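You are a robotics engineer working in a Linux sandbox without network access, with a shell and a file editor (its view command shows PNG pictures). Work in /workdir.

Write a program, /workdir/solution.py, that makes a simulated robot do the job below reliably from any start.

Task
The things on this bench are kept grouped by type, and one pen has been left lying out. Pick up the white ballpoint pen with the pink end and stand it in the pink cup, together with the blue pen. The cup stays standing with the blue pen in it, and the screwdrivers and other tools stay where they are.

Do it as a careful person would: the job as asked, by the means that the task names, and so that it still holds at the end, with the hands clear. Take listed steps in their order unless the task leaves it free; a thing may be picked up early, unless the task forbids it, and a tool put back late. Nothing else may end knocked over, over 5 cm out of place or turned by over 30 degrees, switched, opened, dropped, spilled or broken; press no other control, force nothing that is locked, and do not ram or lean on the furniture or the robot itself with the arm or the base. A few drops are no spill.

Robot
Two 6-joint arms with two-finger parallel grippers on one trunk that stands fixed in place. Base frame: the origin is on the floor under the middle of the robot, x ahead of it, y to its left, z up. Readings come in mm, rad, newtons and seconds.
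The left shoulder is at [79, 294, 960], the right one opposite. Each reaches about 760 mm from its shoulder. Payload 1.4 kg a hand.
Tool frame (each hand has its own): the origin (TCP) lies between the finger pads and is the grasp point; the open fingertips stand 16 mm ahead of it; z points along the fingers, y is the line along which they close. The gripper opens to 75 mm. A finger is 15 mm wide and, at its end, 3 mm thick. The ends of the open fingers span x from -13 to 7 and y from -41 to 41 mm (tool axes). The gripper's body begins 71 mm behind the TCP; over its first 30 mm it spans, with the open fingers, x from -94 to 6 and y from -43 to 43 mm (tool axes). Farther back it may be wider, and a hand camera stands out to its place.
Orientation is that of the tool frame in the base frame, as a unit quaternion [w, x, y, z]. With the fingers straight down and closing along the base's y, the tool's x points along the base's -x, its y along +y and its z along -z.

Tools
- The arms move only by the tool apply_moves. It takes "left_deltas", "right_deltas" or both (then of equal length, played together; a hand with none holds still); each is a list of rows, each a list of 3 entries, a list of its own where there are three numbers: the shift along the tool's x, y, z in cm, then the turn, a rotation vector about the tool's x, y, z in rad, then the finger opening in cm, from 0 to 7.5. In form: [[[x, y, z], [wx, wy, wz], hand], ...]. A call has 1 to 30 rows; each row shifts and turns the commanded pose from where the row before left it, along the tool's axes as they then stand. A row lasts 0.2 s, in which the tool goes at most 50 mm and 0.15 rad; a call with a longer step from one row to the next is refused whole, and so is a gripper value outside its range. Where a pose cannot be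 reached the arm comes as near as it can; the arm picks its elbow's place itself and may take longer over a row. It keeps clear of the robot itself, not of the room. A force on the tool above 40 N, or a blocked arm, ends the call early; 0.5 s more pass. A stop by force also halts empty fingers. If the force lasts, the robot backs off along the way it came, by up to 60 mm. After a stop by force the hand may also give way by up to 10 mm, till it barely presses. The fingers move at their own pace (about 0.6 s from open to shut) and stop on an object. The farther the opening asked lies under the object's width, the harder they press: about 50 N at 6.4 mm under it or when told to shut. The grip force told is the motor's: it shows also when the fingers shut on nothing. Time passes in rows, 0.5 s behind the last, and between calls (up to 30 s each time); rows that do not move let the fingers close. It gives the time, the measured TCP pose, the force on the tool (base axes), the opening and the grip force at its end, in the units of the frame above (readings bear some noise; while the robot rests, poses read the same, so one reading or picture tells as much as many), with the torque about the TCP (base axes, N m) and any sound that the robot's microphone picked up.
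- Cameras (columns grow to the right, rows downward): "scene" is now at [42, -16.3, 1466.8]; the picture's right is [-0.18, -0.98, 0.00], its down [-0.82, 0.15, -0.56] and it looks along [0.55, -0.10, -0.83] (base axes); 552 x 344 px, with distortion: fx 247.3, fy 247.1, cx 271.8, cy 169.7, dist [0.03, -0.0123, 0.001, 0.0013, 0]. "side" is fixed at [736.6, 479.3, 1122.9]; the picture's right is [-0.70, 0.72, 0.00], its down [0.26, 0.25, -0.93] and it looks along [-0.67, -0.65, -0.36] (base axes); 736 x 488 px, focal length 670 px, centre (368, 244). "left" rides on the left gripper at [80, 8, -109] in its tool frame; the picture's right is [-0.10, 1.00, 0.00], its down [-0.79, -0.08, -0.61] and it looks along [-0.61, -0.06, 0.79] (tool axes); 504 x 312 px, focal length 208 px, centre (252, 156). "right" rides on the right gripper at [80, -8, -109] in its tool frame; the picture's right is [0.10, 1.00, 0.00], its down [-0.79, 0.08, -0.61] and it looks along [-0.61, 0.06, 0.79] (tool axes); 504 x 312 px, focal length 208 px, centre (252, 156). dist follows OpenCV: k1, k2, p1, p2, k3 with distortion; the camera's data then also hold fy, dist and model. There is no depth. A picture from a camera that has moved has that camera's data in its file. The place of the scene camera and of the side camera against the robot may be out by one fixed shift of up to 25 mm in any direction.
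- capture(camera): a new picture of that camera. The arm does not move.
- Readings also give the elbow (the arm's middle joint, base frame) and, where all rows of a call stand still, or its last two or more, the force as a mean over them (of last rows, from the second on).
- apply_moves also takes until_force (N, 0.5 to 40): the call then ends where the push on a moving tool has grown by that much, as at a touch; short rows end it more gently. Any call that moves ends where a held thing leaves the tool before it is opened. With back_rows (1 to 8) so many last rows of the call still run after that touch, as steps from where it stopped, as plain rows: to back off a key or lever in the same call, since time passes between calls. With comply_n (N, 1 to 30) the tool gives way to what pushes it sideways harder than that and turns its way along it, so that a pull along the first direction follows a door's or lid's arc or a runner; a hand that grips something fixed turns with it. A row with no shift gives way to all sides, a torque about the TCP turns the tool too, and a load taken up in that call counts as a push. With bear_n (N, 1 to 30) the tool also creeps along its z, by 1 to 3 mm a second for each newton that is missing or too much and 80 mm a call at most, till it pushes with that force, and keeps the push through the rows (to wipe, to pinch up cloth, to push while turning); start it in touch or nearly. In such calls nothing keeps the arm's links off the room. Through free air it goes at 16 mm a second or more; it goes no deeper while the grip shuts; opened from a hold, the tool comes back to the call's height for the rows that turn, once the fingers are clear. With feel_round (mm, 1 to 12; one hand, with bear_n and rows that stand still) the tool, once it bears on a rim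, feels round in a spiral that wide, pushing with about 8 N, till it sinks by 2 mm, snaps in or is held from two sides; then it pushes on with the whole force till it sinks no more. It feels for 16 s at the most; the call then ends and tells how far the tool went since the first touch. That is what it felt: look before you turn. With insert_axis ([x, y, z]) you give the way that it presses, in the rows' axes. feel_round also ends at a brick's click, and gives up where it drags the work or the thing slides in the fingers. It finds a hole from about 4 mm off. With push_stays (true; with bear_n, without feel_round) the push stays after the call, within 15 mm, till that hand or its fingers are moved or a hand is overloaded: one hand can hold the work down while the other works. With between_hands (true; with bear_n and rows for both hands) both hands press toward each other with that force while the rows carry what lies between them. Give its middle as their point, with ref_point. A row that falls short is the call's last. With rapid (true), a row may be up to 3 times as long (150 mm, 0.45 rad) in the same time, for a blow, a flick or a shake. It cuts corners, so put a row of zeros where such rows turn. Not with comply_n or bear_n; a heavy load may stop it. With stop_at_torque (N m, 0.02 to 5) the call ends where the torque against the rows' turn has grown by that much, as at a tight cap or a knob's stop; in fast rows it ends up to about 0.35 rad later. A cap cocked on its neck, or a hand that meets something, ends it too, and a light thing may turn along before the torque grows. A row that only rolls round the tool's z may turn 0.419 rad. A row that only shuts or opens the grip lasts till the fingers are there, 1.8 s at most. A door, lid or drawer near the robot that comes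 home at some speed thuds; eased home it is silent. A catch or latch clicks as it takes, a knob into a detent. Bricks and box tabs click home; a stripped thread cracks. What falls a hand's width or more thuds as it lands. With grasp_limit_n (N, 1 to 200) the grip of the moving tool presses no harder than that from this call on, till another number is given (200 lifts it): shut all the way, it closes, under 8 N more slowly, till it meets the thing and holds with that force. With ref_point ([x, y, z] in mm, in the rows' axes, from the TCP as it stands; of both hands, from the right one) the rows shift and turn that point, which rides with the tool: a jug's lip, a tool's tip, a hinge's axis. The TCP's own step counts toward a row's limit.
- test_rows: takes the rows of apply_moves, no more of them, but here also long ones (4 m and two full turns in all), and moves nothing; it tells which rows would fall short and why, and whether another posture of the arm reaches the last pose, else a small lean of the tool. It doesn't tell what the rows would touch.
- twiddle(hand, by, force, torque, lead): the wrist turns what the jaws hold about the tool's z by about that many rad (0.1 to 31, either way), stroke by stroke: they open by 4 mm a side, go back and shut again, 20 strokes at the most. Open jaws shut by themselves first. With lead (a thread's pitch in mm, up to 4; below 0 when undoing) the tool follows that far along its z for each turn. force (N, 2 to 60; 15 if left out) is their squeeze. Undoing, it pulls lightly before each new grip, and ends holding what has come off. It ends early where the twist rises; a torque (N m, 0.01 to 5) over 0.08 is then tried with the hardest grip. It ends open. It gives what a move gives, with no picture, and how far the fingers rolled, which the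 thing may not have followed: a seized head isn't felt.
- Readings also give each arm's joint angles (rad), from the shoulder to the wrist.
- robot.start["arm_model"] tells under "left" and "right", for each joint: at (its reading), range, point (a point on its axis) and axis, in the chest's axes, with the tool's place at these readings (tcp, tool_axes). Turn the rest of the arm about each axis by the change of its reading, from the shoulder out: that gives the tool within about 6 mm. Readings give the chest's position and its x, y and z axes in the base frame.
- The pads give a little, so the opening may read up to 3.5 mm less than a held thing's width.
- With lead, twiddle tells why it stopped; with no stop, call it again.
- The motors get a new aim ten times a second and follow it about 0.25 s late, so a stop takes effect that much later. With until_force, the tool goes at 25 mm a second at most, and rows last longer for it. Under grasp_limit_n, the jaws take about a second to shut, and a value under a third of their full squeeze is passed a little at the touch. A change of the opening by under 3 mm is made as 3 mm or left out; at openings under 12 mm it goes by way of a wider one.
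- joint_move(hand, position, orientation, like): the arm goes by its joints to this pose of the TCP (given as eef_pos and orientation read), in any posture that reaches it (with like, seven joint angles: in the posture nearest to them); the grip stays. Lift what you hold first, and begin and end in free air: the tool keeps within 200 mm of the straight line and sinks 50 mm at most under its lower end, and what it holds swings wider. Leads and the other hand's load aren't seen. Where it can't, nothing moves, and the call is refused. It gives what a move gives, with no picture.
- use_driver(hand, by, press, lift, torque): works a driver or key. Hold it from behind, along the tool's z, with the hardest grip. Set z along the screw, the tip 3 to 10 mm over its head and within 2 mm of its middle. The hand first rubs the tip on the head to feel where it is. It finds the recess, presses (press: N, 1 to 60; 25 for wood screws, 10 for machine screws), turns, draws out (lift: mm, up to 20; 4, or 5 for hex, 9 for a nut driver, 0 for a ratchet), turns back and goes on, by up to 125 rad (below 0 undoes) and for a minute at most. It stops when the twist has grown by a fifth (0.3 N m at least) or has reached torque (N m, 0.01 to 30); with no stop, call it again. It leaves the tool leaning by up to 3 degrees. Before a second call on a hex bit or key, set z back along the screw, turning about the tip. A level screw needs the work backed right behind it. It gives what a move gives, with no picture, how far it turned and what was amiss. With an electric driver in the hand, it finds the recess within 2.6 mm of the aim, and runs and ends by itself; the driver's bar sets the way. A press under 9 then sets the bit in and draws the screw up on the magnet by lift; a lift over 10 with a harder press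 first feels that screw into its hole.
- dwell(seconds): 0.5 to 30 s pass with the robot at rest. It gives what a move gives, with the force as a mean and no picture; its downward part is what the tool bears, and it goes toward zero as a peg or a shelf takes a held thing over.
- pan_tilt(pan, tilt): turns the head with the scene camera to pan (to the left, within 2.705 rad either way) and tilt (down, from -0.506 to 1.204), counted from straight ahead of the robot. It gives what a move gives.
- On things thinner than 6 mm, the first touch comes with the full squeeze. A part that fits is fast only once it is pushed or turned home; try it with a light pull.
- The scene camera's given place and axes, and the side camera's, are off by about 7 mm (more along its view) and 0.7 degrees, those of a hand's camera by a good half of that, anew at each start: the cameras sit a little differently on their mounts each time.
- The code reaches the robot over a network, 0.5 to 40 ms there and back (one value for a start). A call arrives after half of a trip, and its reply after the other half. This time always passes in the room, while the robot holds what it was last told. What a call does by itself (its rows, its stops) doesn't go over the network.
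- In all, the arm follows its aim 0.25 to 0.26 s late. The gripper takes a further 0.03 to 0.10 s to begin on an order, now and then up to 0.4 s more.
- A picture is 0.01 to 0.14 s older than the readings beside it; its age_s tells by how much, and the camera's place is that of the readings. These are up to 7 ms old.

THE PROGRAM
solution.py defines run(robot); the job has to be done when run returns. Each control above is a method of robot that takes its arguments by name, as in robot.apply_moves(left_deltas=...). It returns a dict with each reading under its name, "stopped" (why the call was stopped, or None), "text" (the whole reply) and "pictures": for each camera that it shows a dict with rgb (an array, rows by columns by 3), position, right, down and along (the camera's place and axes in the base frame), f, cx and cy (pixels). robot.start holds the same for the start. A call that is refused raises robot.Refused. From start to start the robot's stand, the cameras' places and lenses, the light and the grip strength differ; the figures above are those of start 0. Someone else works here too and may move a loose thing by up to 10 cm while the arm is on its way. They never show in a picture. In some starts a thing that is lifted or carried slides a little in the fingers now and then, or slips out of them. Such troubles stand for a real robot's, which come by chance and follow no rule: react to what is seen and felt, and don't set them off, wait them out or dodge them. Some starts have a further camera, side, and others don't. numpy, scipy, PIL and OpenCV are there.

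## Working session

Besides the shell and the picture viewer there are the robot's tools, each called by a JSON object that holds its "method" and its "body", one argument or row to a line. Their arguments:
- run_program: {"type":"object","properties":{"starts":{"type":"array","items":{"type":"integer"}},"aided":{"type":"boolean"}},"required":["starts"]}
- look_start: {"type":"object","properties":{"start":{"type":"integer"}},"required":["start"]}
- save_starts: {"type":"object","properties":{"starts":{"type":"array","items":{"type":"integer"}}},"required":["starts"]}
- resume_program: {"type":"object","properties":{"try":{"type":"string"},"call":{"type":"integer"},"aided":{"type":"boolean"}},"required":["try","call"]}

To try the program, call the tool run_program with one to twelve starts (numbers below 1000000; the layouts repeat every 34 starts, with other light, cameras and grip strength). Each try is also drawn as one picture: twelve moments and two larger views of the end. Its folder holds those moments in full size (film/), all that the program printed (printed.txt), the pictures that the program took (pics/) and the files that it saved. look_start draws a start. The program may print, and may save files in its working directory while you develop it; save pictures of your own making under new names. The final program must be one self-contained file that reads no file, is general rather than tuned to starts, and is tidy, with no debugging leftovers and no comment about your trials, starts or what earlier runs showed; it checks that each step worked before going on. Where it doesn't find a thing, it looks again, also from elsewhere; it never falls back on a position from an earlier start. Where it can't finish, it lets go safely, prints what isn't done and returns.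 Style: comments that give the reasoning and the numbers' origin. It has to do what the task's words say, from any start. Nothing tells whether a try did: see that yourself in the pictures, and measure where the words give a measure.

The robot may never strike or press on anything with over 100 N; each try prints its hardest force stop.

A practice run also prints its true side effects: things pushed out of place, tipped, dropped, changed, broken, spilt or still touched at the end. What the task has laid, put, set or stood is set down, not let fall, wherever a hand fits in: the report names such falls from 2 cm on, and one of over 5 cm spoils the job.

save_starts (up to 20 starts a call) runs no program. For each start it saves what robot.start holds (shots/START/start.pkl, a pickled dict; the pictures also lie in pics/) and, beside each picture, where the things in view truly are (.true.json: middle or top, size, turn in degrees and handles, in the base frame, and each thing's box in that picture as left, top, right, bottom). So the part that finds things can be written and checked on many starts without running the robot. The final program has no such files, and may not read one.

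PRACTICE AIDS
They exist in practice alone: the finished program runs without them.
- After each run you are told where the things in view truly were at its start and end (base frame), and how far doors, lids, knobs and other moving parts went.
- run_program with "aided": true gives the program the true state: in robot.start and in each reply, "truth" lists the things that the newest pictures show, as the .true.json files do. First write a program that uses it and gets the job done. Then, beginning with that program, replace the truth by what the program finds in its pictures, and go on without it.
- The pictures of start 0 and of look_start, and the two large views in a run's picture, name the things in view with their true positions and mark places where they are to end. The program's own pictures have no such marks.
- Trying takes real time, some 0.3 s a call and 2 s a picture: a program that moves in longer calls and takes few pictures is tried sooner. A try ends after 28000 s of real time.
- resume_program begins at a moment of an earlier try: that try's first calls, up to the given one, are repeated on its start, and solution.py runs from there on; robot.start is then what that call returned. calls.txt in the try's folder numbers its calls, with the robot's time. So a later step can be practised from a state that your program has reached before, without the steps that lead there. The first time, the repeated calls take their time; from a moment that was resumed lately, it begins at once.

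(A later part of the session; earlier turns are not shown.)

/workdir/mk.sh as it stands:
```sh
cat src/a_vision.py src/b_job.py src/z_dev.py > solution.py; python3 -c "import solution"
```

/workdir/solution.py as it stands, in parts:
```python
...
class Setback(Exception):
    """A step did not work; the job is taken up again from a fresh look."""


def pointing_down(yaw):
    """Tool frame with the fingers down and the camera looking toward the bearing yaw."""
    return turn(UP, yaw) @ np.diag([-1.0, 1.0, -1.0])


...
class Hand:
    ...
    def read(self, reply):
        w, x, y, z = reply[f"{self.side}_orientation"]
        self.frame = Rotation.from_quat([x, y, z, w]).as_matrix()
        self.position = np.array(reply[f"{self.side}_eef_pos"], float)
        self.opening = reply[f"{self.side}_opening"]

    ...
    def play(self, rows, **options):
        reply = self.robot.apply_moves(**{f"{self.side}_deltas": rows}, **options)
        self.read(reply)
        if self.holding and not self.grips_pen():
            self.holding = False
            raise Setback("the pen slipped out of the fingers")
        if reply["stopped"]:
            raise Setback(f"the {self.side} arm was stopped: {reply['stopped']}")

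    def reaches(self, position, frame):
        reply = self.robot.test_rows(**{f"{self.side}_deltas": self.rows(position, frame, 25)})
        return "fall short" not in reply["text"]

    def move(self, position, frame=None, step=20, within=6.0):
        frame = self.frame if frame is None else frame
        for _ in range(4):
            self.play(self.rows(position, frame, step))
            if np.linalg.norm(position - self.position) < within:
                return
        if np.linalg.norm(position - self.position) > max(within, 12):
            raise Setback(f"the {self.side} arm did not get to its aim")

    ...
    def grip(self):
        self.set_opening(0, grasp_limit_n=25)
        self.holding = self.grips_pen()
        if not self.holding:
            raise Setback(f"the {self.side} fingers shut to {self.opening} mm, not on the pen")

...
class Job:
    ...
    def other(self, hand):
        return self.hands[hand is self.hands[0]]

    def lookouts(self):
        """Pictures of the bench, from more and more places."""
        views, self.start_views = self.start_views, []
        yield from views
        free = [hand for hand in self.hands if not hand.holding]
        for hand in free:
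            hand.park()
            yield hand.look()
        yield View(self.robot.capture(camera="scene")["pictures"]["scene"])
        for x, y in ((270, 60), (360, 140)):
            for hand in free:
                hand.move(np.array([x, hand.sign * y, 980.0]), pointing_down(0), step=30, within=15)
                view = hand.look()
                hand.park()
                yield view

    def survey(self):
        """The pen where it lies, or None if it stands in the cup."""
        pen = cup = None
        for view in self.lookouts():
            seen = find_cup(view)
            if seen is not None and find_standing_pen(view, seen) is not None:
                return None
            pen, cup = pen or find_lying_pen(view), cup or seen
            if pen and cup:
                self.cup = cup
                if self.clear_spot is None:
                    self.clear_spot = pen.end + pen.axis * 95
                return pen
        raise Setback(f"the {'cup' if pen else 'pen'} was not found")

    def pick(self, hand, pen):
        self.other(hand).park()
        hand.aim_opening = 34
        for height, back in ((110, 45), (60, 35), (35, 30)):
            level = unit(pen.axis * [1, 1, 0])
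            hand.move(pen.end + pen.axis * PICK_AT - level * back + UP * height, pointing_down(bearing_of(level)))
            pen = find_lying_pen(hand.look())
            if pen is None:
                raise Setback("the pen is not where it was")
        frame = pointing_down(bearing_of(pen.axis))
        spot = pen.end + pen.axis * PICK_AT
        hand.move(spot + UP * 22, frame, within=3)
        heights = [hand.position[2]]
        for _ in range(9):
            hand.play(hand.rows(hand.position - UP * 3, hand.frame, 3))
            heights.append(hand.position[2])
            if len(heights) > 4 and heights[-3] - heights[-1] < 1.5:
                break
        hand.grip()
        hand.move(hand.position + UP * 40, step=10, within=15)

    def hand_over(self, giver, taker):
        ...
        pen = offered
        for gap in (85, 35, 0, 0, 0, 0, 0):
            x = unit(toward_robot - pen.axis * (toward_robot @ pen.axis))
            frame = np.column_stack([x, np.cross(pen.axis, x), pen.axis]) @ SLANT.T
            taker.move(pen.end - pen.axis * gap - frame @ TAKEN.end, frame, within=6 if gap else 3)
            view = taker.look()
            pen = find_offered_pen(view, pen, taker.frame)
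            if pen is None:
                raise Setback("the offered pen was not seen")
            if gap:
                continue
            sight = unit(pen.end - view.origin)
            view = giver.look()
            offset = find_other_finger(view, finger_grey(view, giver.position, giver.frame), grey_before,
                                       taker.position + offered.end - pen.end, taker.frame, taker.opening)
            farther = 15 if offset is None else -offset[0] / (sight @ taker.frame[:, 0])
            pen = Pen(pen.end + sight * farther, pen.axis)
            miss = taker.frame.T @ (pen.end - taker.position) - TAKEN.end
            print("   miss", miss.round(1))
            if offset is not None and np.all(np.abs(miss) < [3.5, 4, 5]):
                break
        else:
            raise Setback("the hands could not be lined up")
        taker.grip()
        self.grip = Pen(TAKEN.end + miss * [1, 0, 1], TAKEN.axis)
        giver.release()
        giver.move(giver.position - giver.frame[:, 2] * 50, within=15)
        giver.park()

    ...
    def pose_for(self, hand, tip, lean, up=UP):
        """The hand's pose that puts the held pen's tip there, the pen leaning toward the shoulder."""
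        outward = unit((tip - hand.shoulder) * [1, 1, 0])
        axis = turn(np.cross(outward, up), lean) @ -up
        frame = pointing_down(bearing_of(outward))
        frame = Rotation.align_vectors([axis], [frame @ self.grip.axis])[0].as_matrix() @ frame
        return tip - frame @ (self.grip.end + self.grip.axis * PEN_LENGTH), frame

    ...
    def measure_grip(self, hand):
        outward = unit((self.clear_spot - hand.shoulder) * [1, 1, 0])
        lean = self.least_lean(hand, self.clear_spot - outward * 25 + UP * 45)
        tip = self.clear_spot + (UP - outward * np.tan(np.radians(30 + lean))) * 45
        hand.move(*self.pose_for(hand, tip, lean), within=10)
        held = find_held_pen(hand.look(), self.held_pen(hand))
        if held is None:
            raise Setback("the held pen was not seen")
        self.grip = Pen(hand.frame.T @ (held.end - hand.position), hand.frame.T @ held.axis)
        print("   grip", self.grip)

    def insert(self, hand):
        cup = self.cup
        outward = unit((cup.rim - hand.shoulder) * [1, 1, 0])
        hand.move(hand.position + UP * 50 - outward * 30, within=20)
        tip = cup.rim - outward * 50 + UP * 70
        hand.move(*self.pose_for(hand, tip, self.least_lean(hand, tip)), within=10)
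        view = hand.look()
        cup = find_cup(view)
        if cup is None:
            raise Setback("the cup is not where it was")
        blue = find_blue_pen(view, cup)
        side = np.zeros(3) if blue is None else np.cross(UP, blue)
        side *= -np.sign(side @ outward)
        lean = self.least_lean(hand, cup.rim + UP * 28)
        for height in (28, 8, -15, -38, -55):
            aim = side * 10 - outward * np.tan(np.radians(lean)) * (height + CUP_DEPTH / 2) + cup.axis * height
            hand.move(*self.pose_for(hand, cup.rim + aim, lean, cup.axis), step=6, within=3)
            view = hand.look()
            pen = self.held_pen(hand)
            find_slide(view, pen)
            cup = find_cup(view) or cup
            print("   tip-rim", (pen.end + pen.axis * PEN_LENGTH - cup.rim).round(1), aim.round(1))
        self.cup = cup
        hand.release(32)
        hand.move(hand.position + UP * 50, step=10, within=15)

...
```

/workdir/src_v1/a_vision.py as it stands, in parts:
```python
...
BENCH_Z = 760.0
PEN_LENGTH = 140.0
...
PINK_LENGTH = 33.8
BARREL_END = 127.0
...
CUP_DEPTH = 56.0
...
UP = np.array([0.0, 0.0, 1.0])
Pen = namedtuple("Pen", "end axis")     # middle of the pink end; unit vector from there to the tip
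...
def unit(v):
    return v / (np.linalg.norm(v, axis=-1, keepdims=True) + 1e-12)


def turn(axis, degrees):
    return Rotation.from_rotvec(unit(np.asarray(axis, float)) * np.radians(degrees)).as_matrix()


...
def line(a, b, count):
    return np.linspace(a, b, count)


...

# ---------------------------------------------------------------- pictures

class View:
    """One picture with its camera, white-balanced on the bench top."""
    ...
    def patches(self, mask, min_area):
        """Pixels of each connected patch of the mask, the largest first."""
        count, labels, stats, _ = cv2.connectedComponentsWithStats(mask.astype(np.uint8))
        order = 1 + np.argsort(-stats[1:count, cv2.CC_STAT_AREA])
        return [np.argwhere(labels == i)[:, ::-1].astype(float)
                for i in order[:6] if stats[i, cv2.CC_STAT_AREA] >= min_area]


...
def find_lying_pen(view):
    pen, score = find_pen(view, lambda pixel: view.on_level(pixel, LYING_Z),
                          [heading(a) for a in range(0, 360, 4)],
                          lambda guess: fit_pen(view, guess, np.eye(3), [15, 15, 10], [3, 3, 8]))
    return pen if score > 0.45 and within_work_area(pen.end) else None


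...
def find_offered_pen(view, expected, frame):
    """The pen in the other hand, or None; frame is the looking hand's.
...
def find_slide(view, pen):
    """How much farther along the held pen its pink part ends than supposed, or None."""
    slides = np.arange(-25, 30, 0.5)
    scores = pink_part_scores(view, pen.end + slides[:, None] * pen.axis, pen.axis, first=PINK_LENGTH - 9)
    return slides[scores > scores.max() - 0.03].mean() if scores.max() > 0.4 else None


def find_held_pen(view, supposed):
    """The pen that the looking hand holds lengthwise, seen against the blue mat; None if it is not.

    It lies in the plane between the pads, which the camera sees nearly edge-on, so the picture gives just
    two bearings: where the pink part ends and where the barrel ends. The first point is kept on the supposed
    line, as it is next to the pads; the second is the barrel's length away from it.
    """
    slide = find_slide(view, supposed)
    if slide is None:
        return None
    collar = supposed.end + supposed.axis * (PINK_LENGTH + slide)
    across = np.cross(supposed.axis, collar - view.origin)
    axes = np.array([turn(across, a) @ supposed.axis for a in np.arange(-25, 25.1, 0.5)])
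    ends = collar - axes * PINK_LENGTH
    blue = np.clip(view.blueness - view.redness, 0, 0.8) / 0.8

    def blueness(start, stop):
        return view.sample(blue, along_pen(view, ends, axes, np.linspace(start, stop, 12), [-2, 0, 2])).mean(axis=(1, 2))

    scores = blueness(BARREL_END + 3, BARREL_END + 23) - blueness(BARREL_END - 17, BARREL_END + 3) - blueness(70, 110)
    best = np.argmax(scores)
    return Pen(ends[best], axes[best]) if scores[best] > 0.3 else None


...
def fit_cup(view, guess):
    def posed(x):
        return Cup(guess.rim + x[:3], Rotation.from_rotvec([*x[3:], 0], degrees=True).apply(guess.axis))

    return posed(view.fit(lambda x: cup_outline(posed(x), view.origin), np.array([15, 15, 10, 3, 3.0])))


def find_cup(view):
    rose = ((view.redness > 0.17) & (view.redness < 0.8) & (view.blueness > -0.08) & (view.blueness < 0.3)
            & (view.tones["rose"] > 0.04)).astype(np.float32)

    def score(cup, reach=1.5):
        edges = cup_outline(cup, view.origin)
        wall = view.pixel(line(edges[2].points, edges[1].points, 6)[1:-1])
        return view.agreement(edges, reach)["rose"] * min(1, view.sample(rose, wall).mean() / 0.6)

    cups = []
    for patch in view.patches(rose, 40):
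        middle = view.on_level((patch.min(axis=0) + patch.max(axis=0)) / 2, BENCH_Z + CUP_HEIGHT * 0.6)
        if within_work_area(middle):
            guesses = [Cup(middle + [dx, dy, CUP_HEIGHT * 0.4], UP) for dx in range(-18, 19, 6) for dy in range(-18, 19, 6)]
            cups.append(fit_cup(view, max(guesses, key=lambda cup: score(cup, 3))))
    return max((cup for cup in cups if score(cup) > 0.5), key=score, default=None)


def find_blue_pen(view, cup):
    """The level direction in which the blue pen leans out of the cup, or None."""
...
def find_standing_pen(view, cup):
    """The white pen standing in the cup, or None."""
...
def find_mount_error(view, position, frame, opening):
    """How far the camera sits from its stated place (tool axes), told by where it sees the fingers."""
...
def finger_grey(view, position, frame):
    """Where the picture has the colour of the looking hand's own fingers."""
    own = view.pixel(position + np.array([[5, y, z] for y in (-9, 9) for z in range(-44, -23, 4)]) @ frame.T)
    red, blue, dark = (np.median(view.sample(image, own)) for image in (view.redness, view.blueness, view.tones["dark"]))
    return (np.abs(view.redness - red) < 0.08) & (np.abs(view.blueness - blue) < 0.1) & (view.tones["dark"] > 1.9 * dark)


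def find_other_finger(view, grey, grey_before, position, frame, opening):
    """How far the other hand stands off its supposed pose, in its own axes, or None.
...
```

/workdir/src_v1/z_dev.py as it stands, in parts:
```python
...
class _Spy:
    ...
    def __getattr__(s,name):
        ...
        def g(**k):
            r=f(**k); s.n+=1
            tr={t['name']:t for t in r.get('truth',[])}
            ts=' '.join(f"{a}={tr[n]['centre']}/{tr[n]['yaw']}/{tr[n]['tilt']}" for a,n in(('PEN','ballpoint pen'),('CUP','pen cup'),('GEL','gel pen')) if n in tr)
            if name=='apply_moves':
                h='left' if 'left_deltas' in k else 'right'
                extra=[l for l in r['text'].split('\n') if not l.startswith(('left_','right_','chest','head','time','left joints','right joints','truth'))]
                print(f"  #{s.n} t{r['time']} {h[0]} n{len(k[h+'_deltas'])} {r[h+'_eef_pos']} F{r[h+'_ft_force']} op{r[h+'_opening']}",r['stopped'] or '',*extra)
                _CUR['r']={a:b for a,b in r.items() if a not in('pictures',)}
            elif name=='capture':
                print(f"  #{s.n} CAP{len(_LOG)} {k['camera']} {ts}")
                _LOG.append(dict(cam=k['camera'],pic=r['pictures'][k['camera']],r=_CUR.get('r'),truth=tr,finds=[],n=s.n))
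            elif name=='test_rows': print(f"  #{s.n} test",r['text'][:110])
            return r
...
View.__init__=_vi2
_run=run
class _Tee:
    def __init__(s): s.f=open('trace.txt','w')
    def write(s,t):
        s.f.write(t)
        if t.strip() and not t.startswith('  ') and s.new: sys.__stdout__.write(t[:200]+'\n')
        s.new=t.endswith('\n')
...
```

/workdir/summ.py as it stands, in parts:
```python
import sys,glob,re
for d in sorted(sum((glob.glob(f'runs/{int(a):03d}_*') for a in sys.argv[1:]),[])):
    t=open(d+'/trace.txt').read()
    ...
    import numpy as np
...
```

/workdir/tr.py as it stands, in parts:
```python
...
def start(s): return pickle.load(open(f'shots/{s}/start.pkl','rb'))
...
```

```bash
cd /workdir && cat > src/b_job.py <<'E'


# ---------------------------------------------------------------- the hands

class Setback(Exception):
    """A step did not work; the job is taken up again from a fresh look."""


def pointing_down(yaw):
    """Tool frame with the fingers down and the camera looking toward the bearing yaw."""
    return turn(UP, yaw) @ np.diag([-1.0, 1.0, -1.0])


def bearing_of(v):
    return np.degrees(np.arctan2(v[1], v[0]))


class Hand:
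    def __init__(self, robot, side):
        self.robot, self.side = robot, side
        self.sign = 1 if side == "left" else -1
        self.other = None
        self.holding = False
        self.mount_error = self.cast = None
        self.read(robot.start)
        self.aim_opening = min(self.opening, 75.0)      # the reading's noise may pass the gripper's limit

    def read(self, reply):
        w, x, y, z = reply[f"{self.side}_orientation"]
        self.frame = Rotation.from_quat([x, y, z, w]).as_matrix()
        self.position = np.array(reply[f"{self.side}_eef_pos"], float)
        self.opening = reply[f"{self.side}_opening"]
        self.holding = self.holding and self.grips_pen()

    def grips_pen(self):
        # The pen is 10 mm thick, 13 over its clip; the pads give by up to 3.5 mm.
        return 6 < self.opening < 15

    def outward(self, point):
        """The level direction from this arm's shoulder to the point."""
        return unit((point - [79, self.sign * 294, 0]) * [1, 1, 0])

    def to_base(self, pen):
        return Pen(self.position + self.frame @ pen.end, self.frame @ pen.axis)

    def to_tool(self, pen):
        return Pen(self.frame.T @ (pen.end - self.position), self.frame.T @ pen.axis)

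    def rows(self, position, frame, step):
        """A straight path in rows of at most step mm and 0.12 rad (0.15 is allowed)."""
        shift = position - self.position
        spin = Rotation.from_matrix(self.frame.T @ frame).as_rotvec()
        count = int(np.clip(np.ceil(max(np.linalg.norm(shift) / step, np.linalg.norm(spin) / 0.12)), 1, 30))
        frames = self.frame @ Rotation.from_rotvec(np.outer(np.arange(count) / count, spin)).as_matrix()
        return [[(f.T @ shift / count / 10).tolist(), (spin / count).tolist(), self.aim_opening / 10] for f in frames]

    def play(self, rows, **options):
        was_held = self.holding or self.other.holding
        reply = self.robot.apply_moves(**{f"{self.side}_deltas": rows}, **options)
        self.read(reply)
        self.other.read(reply)
        if was_held and not (self.holding or self.other.holding):
            raise Setback("the pen slipped out of the fingers")
        if reply["stopped"]:
            raise Setback(f"the {self.side} arm was stopped: {reply['stopped']}")

    def reaches(self, position, frame):
        reply = self.robot.test_rows(**{f"{self.side}_deltas": self.rows(position, frame, 25)})
        return "fall short" not in reply["text"]

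    def shift(self, by, step=15):
        self.play(self.rows(self.position + by, self.frame, step))

    def move(self, position, frame, within=15.0, step=20, tries=4):
        """The soft joints stop short of their command, so what is still missing is commanded again."""
        for _ in range(tries):
            self.play(self.rows(position, frame, step))
            if np.linalg.norm(position - self.position) < within:
                return
        if np.linalg.norm(position - self.position) > within + 10:
            raise Setback(f"the {self.side} arm did not get to its aim")

    def rise(self, height):
        if self.position[2] < height:
            self.shift(UP * (height - self.position[2]))

    def touch_down(self):
        """Down in 3 mm steps till the hand stalls; the force reading is too coarse for so light a touch."""
        heights = [self.position[2]]
        for _ in range(10):
            self.shift(-3 * UP)
            heights.append(self.position[2])
            # Joint friction alone can swallow the first three steps.
            if len(heights) > 4 and heights[-3] - heights[-1] < 1.5:
                return

    def set_opening(self, opening, **options):
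        self.aim_opening = opening
        self.play([[[0, 0, 0], [0, 0, 0], opening / 10]] * 2, **options)

    def grip(self):
        self.set_opening(0, grasp_limit_n=25)       # half the full squeeze is ample for a pen
        self.holding = self.grips_pen()
        if not self.holding:
            raise Setback(f"the {self.side} fingers shut to {self.opening} mm, not on the pen")

    def release(self):
        self.holding = False
        self.set_opening(OPEN)

    def park(self):
        """To its own side, high up, where its camera overlooks the near part of the bench."""
        place = np.array([270, self.sign * 210, 1005.0])
        if np.linalg.norm(place - self.position) > 25:
            self.rise(CLEAR_Z + (PEN_LENGTH - 30 if self.holding else 0))
            self.move(place, pointing_down(0), step=30)

    def look(self, picture=None):
        view = View(picture or self.robot.capture(camera=self.side)["pictures"][self.side], self.cast)
        self.cast = view.cast
        if self.mount_error is None and not self.holding:
            self.mount_error = find_mount_error(view, self.position, self.frame, self.opening)
        if self.mount_error is not None:
            view.origin += self.frame @ self.mount_error
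        return view


# ---------------------------------------------------------------- the job

OPEN = 34.0         # 12 mm of play on either side of the pen, yet narrow enough to pass its neighbours
CLEAR_Z = BENCH_Z + 140     # the blue pen stands 108 mm tall; add the fingertips and the readings' error
PICK_AT = 68.0      # from the pink end: past the clip, at the balance point, the end still in the hand's picture
# The pen in the hand that picked it, in tool axes: its radius short of the fingertips, which touched the bench.
CROSSWISE = Pen(np.array([PICK_AT, 0, 11]), np.array([-1.0, 0, 0]))
# The pen in the hand that takes it over: 27 mm deep between the wedge-shaped pads, along their middle line.
# That slant also tilts the hand outward when the pen hangs upright, which the wrist needs at arm's length.
SLANT = turn([0, 1, 0], 17)
LENGTHWISE = Pen(np.array([-5, 0, 0]) - SLANT[:, 2] * 12, SLANT[:, 2])


class Job:
    def __init__(self, robot):
        self.robot = robot
        self.hands = right, left = Hand(robot, "right"), Hand(robot, "left")
        right.other, left.other = left, right
        self.start_views = [hand.look(robot.start["pictures"][hand.side]) for hand in self.hands]
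        self.start_views.append(View(robot.start["pictures"]["scene"]))
        self.cup = None
        self.home = None        # the pen as it was first seen: a place known to be free once it is gone
        self.way = 1            # -1 if the pen is picked with its tip on the camera's side
        self.touch_z = None     # what the picking hand read when it touched down
        self.grip = None        # the pen in the axes of the hand that holds it lengthwise

    # ---- looking

    def lookouts(self):
        """Pictures of the bench, from more and more places."""
        views, self.start_views = self.start_views, []
        yield from views
        for hand in self.hands:
            hand.park()
        for hand in self.hands:
            yield hand.look()
        self.robot.pan_tilt(pan=0.0, tilt=1.1)      # from the head, 1.1 rad down is the bench's near part
        yield View(self.robot.capture(camera="scene")["pictures"]["scene"])
        for x, y, z in ((250, 50, 960), (340, 90, 980), (250, 180, 930)):
            for hand in self.hands:
                if not hand.holding:
                    hand.move(np.array([x, hand.sign * y, z]), pointing_down(0), step=30)
                    view = hand.look()
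                    hand.park()
                    yield view

    def survey(self):
        """The pen where it lies, or None if it stands in the cup."""
        pen = cup = None
        for view in self.lookouts():
            seen = find_cup(view)
            if seen and find_standing_pen(view, seen):
                return None
            pen, cup = pen or find_lying_pen(view), cup or seen
            if pen and cup:
                self.cup, self.home = cup, self.home or pen
                return pen
        raise Setback(f"the {'cup' if pen else 'white pen'} was not found")

    def locate_cup(self):
        self.cup = next(filter(None, map(find_cup, self.lookouts())), None)
        if self.cup is None:
            raise Setback("the cup was not found")

    def blue_pen_in_cup(self):
        return any((cup := find_cup(view)) and find_blue_pen(view, cup) is not None for view in self.lookouts())

    # ---- picking up and putting down

    def choose_hand(self, pen):
        """Best is the right hand, camera at the pink end: that leaves the left for the cup on its side."""
        spot = pen.end + pen.axis * PICK_AT
        options = [(hand, way) for way in (1, -1) for hand in self.hands
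                   if hand.reaches(spot + UP * 15, pointing_down(bearing_of(pen.axis * way)))]
        if not options:
            raise Setback("the pen lies out of reach")

        def room(option):
            # The gripper's body is centred 44 mm ahead of the fingers; 110 mm from the cup it is clear.
            return min(110, np.linalg.norm((spot + pen.axis * option[1] * 44 - self.cup.rim)[:2]))

        hand, self.way = max(options, key=room)
        return hand

    def pick(self, pen):
        for hand in self.hands:
            hand.park()
        hand = self.choose_hand(pen)
        hand.aim_opening = OPEN
        # The hand is truly up to 30 mm from its reading, but its camera errs with it: each nearer look
        # leaves less to trust. It looks from a little behind, or the fingers would hide the pen.
        for height, back in ((120, 45), (60, 35), (35, 30)):
            ahead = unit(pen.axis * [1, 1, 0]) * self.way
            hand.move(pen.end + pen.axis * PICK_AT - ahead * back + UP * height, pointing_down(bearing_of(ahead)), 6)
            before, pen = pen, find_lying_pen(hand.look())
            if pen is None or np.linalg.norm(pen.end - before.end) > 60 or pen.axis @ before.axis < 0.9:
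                raise Setback("the pen is not where it was")
        # 22 mm above the pen's middle, the fingertips are just above its back.
        hand.move(pen.end + pen.axis * PICK_AT + UP * 22, pointing_down(bearing_of(pen.axis * self.way)), 3)
        hand.touch_down()
        self.touch_z, self.grip = hand.position[2], None
        hand.grip()
        hand.shift(UP * 40, step=10)
        hand.rise(CLEAR_Z)
        return hand

    def put_down(self, hand):
        """Lay the pen back where it was first seen, turned as it lay then, as nearly as the arm can."""
        spot = self.home.end + self.home.axis * PICK_AT
        hand.rise(CLEAR_Z)
        poses = ((np.append((spot - hand.outward(spot) * nearer)[:2], CLEAR_Z),
                  pointing_down(bearing_of(self.home.axis * self.way) + swing))
                 for nearer in (0, 50) for swing in (0, -25, 25, -45, 45))
        place, frame = next((pose for pose in poses if hand.reaches(*pose)), (hand.position, hand.frame))
        hand.move(place, frame)
        hand.move(np.append(place[:2], self.touch_z + 14), frame, 5)
        hand.touch_down()
        hand.release()
        hand.shift(UP * 40, step=10)

    # ---- from hand to hand

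    def present(self, giver):
        """Hold the pink end up toward the other arm; gives the pen and the giver's picture of it."""
        # Over the pen's own place, in case it slips, and well to the right of the cup. Turned by 70 and tilted
        # by 35 degrees, both wrists stay within their range and above the tall tools at the back.
        place = np.array([np.clip(self.home.end[0] + PICK_AT, 295, 350), np.clip(self.cup.rim[1] - 150, -70, 0),
                          BENCH_Z + 130])
        giver.move(place, turn(UP, giver.sign * 70) @ turn([0, 1, 0], 35) @ pointing_down(0), 6)
        view, pen = giver.look(), giver.to_base(CROSSWISE)
        slide = find_slide(view, pen)
        if slide is None:
            raise Setback("the pen's pink end was not seen in the hand")
        self.cup = find_cup(view) or self.cup
        return Pen(pen.end + pen.axis * slide, pen.axis), view

    def hand_over(self, giver):
        taker = giver.other
        offered, view = self.present(giver)
        grey_before = finger_grey(view, giver.position, giver.frame)
        toward_robot = giver.frame[:, 1] * -np.sign(giver.frame[0, 1])      # the side for the taker's camera
        pen = offered       # from here on: where the taker, by its own readings, has to go for it
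        taker.aim_opening = OPEN + 6
        for gap in (85, 35, 0, 0, 0, 0, 0):
            x = unit(toward_robot - pen.axis * (toward_robot @ pen.axis))
            frame = np.column_stack([x, np.cross(pen.axis, x), pen.axis]) @ SLANT.T
            taker.move(pen.end - pen.axis * gap - frame @ LENGTHWISE.end, frame, 6 if gap else 3)
            view = taker.look()
            pen = find_offered_pen(view, pen, taker.frame)
            if pen is None:
                raise Setback("the offered pen was not seen")
            if gap:
                continue
            # The taker's camera gives the line of sight to the pen. The giver's looks across that line and
            # shows where on it the pen is; if the taker's finger is not in its picture yet, farther on.
            sight = unit(pen.end - view.origin)
            view = giver.look()
            offset = find_other_finger(view, finger_grey(view, giver.position, giver.frame), grey_before,
                                       taker.position + offered.end - pen.end, taker.frame, taker.opening)
            farther = 15 if offset is None else -offset[0] / (sight @ taker.frame[:, 0])
            pen = Pen(pen.end + sight * farther, pen.axis)
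            miss = taker.to_tool(pen).end - LENGTHWISE.end
            if offset is not None and np.all(np.abs(miss) < [3.5, 4, 5]):       # a third of what the pads allow
                break
        else:
            raise Setback("the hands could not be lined up")
        taker.grip()
        self.grip = Pen(LENGTHWISE.end + miss * [1, 0, 1], LENGTHWISE.axis)
        giver.release()
        giver.shift(-50 * giver.frame[:, 2])
        giver.park()

    # ---- into the cup

    def pose_for(self, hand, tip, lean, up=UP):
        """The hand's pose that puts the held pen's tip there, the pen leaning toward the shoulder."""
        outward = hand.outward(tip)
        axis = turn(np.cross(outward, up), lean) @ -up
        frame = pointing_down(bearing_of(outward))
        frame = Rotation.align_vectors([axis], [frame @ self.grip.axis])[0].as_matrix() @ frame
        return tip - frame @ (self.grip.end + self.grip.axis * PEN_LENGTH), frame

    def least_lean(self, hand, tip):
        """Leaning buys reach. 8 degrees settle which way the pen comes to rest; 20 still fit into the cup."""
        spare = hand.outward(tip) * 20 + UP * 10
        return next((lean for lean in (8, 14) if hand.reaches(*self.pose_for(hand, tip + spare, lean))), 20)

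    def measure_grip(self, hand):
        """Look at the held pen with the mat behind its tip; on the white bench its end does not show."""
        spot = self.home.end + self.home.axis * 95
        outward = hand.outward(spot)
        # Low, the mat is hard to miss; but not so low if the cup has been put near.
        height = 45 if np.linalg.norm((spot - self.cup.rim)[:2]) > 120 else CLEAR_Z - BENCH_Z
        lean = self.least_lean(hand, spot - outward * 30 + UP * height)
        # The camera sees the tip at about 28 degrees to the pen.
        above = (UP - outward * np.tan(np.radians(28 + lean))) * height
        if hand.position[2] > CLEAR_Z + 70:
            hand.move(*self.pose_for(hand, np.append((spot + above)[:2], CLEAR_Z), lean), 25)
        for nearer in (0, 30):
            hand.move(*self.pose_for(hand, spot + above - outward * nearer, lean), 10)
            view, supposed = hand.look(), hand.to_base(self.grip)
            slide = find_slide(view, supposed)
            if slide is None:
                raise Setback("the held pen was not seen")
            slid = Pen(supposed.end + supposed.axis * slide, supposed.axis)
            held = find_held_pen(view, slid)
            self.grip = hand.to_tool(held or slid)
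            if held:
                break
        hand.shift(UP * (CLEAR_Z - BENCH_Z - height) * 0.7 - outward * 30)

    def approach_cup(self, hand):
        """Find the cup with this hand's own camera; gives the offset in it that is free of the blue pen."""
        outward = hand.outward(self.cup.rim)
        # The camera sees nothing behind the tip, so it looks from well before the cup.
        for before in (85, 140):
            tip = np.append((self.cup.rim - outward * before)[:2], CLEAR_Z - 5)
            hand.move(*self.pose_for(hand, tip, self.least_lean(hand, tip)), 10)
            view = hand.look()
            cup = find_cup(view)
            if cup:
                break
        else:
            raise Setback("the cup is not where it was")
        self.cup = cup
        blue = find_blue_pen(view, cup)
        if blue is None:
            return np.zeros(3)
        # The blue pen crosses the cup from rim to floor. Their two radii, 10 mm, to the nearer side of it.
        side = np.cross(UP, blue)
        return side * (-10 if side @ outward > 0 else 10)

    def insert(self, hand):
        aside = self.approach_cup(hand)
        lean = self.least_lean(hand, self.cup.rim + UP * 28)

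        def aim_at(height):
            # The pen's line passes the free offset halfway down the cup.
            back = np.tan(np.radians(lean)) * (height + CUP_DEPTH / 2)
            return self.cup.rim + aside - hand.outward(self.cup.rim) * back + self.cup.axis * height

        hand.move(*self.pose_for(hand, aim_at(70), lean), 10)       # over the blue pen's top
        for height in (28, 8, -15, -38, 1 - CUP_DEPTH):
            for _ in range(3):
                # Inside the cup, fewer corrections: they would only press on whatever is in the way.
                hand.move(*self.pose_for(hand, aim_at(height), lean, self.cup.axis), 3, step=6, tries=3 if height > 0 else 2)
                view, pen = hand.look(), hand.to_base(self.grip)
                slide, cup = find_slide(view, pen), find_cup(view, self.cup)
                if cup is None or np.linalg.norm(cup.rim - self.cup.rim) > 25:
                    raise Setback("the cup is not where it was")
                # Above the cup, 2 mm at the pads may be a swivel that is 10 mm at the tip.
                if slide is None or abs(slide) > (2 if height > 0 else 12):
                    raise Setback("the pen slid in the fingers")
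                self.cup = cup
                miss = pen.end + pen.axis * PEN_LENGTH - aim_at(height)
                if np.linalg.norm(miss) < (5 if height == 8 else 9):
                    break
            else:
                raise Setback("the pen could not be guided into the cup")
        hand.release()
        hand.shift(UP * 50, step=10)

    # ---- the whole

    def holder(self):
        return next((hand for hand in self.hands if hand.holding), None)

    def attempt(self):
        """True if the pen is seen to stand in the cup; otherwise one go at getting it there."""
        if self.holder():
            self.locate_cup()
        else:
            pen = self.survey()
            if pen is None:
                return True
            hand = self.pick(pen)
            if self.way < 0:
                self.put_down(hand)
                return False
            self.hand_over(hand)
        self.measure_grip(self.holder())
        self.insert(self.holder())
        return False

    def recover(self):
        """Empty hands back off. A pen that is held crosswise is laid down, to be picked afresh."""
        for hand in self.hands:
            if not hand.holding and (hand.position[2] < CLEAR_Z + 60 or hand.opening < OPEN - 5):
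                hand.release()
                hand.shift(-60 * hand.frame[:, 2])
            if not hand.holding:
                hand.park()
        if self.holder() and self.grip is None:
            self.put_down(self.holder())
        elif self.holder():
            self.holder().rise(CLEAR_Z + PEN_LENGTH - 30)

    def let_go(self):
        """Leave the pen on the bench and clear the hands."""
        self.recover()
        hand = self.holder()
        if hand:
            # With its tip on the mat and leaning well over, it has only a short way to topple.
            spot = self.home.end + self.home.axis * BARREL_END
            for height in (CLEAR_Z - BENCH_Z, 10):
                hand.move(*self.pose_for(hand, spot + UP * height, 30), 10)
            hand.touch_down()
            hand.release()
        for hand in self.hands:
            hand.park()


def run(robot):
    job = Job(robot)
    trouble = None
    for _ in range(10):     # a plain job takes two rounds: one to do it and one to see it done
        try:
            if trouble:
                job.recover()
            trouble = None
            if job.attempt():
                print("Done: the white pen stands in the cup" +
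                      (" with the blue pen." if job.blue_pen_in_cup() else ", but the blue pen was not seen in it."))
                return
        except (Setback, robot.Refused) as setback:
            trouble = str(setback)
            print(f"Setback: {trouble}.")
    try:
        job.let_go()
    except (Setback, robot.Refused) as setback:
        print(f"Setback while letting go: {setback}.")
    print("Not done: the white pen was not seen to stand in the cup.")
E
python3 - <<'E'
s=open('/workdir/src/a_vision.py').read()
s=s.replace('''def find_held_pen(view, supposed):''','''def find_held_pen(view, supposed):''')
s=s.replace('''    slide = find_slide(view, supposed)
    if slide is None:
        return None
    collar = supposed.end + supposed.axis * (PINK_LENGTH + slide)
''','''    collar = supposed.end + supposed.axis * PINK_LENGTH
''')
s=s.replace("def find_cup(view):","def find_cup(view, last_seen=None):")
s=s.replace("""    cups = []
    for patch in view.patches(rose, 40):""","""    cups = [fit_cup(view, last_seen)] if last_seen else []
    for patch in view.patches(rose, 40):""")
open('/workdir/src/a_vision.py','w').write(s)
s=open('/workdir/src/z_dev.py').read()
s=s.replace("_run=run\n","""def _m(name,after):
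    f=getattr(Job,name)
    def g(s,*a,**k):
        print('  ==',name); _CUR['job']=s; _CUR['step']=name; _CUR['k']=0
        o=f(s,*a,**k); after(s); return o
    setattr(Job,name,g)
def _pg(s): print('   grip',s.grip)
for _n in('hand_over','measure_grip'): _m(_n,_pg)
for _n in('survey','pick','put_down','insert','recover','let_go','locate_cup'): _m(_n,lambda s:0)
_run=run
""")
s=s.replace("""            r=f(**k); s.n+=1
""","""            r=f(**k); s.n+=1
            if name=='apply_moves' and 'inject' in globals(): r=inject(s._r,r) or r
""")
open('/workdir/src/z_dev.py','w').write(s)
E
sh mk.sh; sed -i "s/miss=re.findall(r'miss \\\\\[(.\*?)\\\\\]',t); /miss=re.findall(r'find_other_finger (.*)',t)/" summ.py; grep -n "miss=" summ.py
```

```text
4:    miss=re.findall(r'find_other_finger (.*)',t)
```

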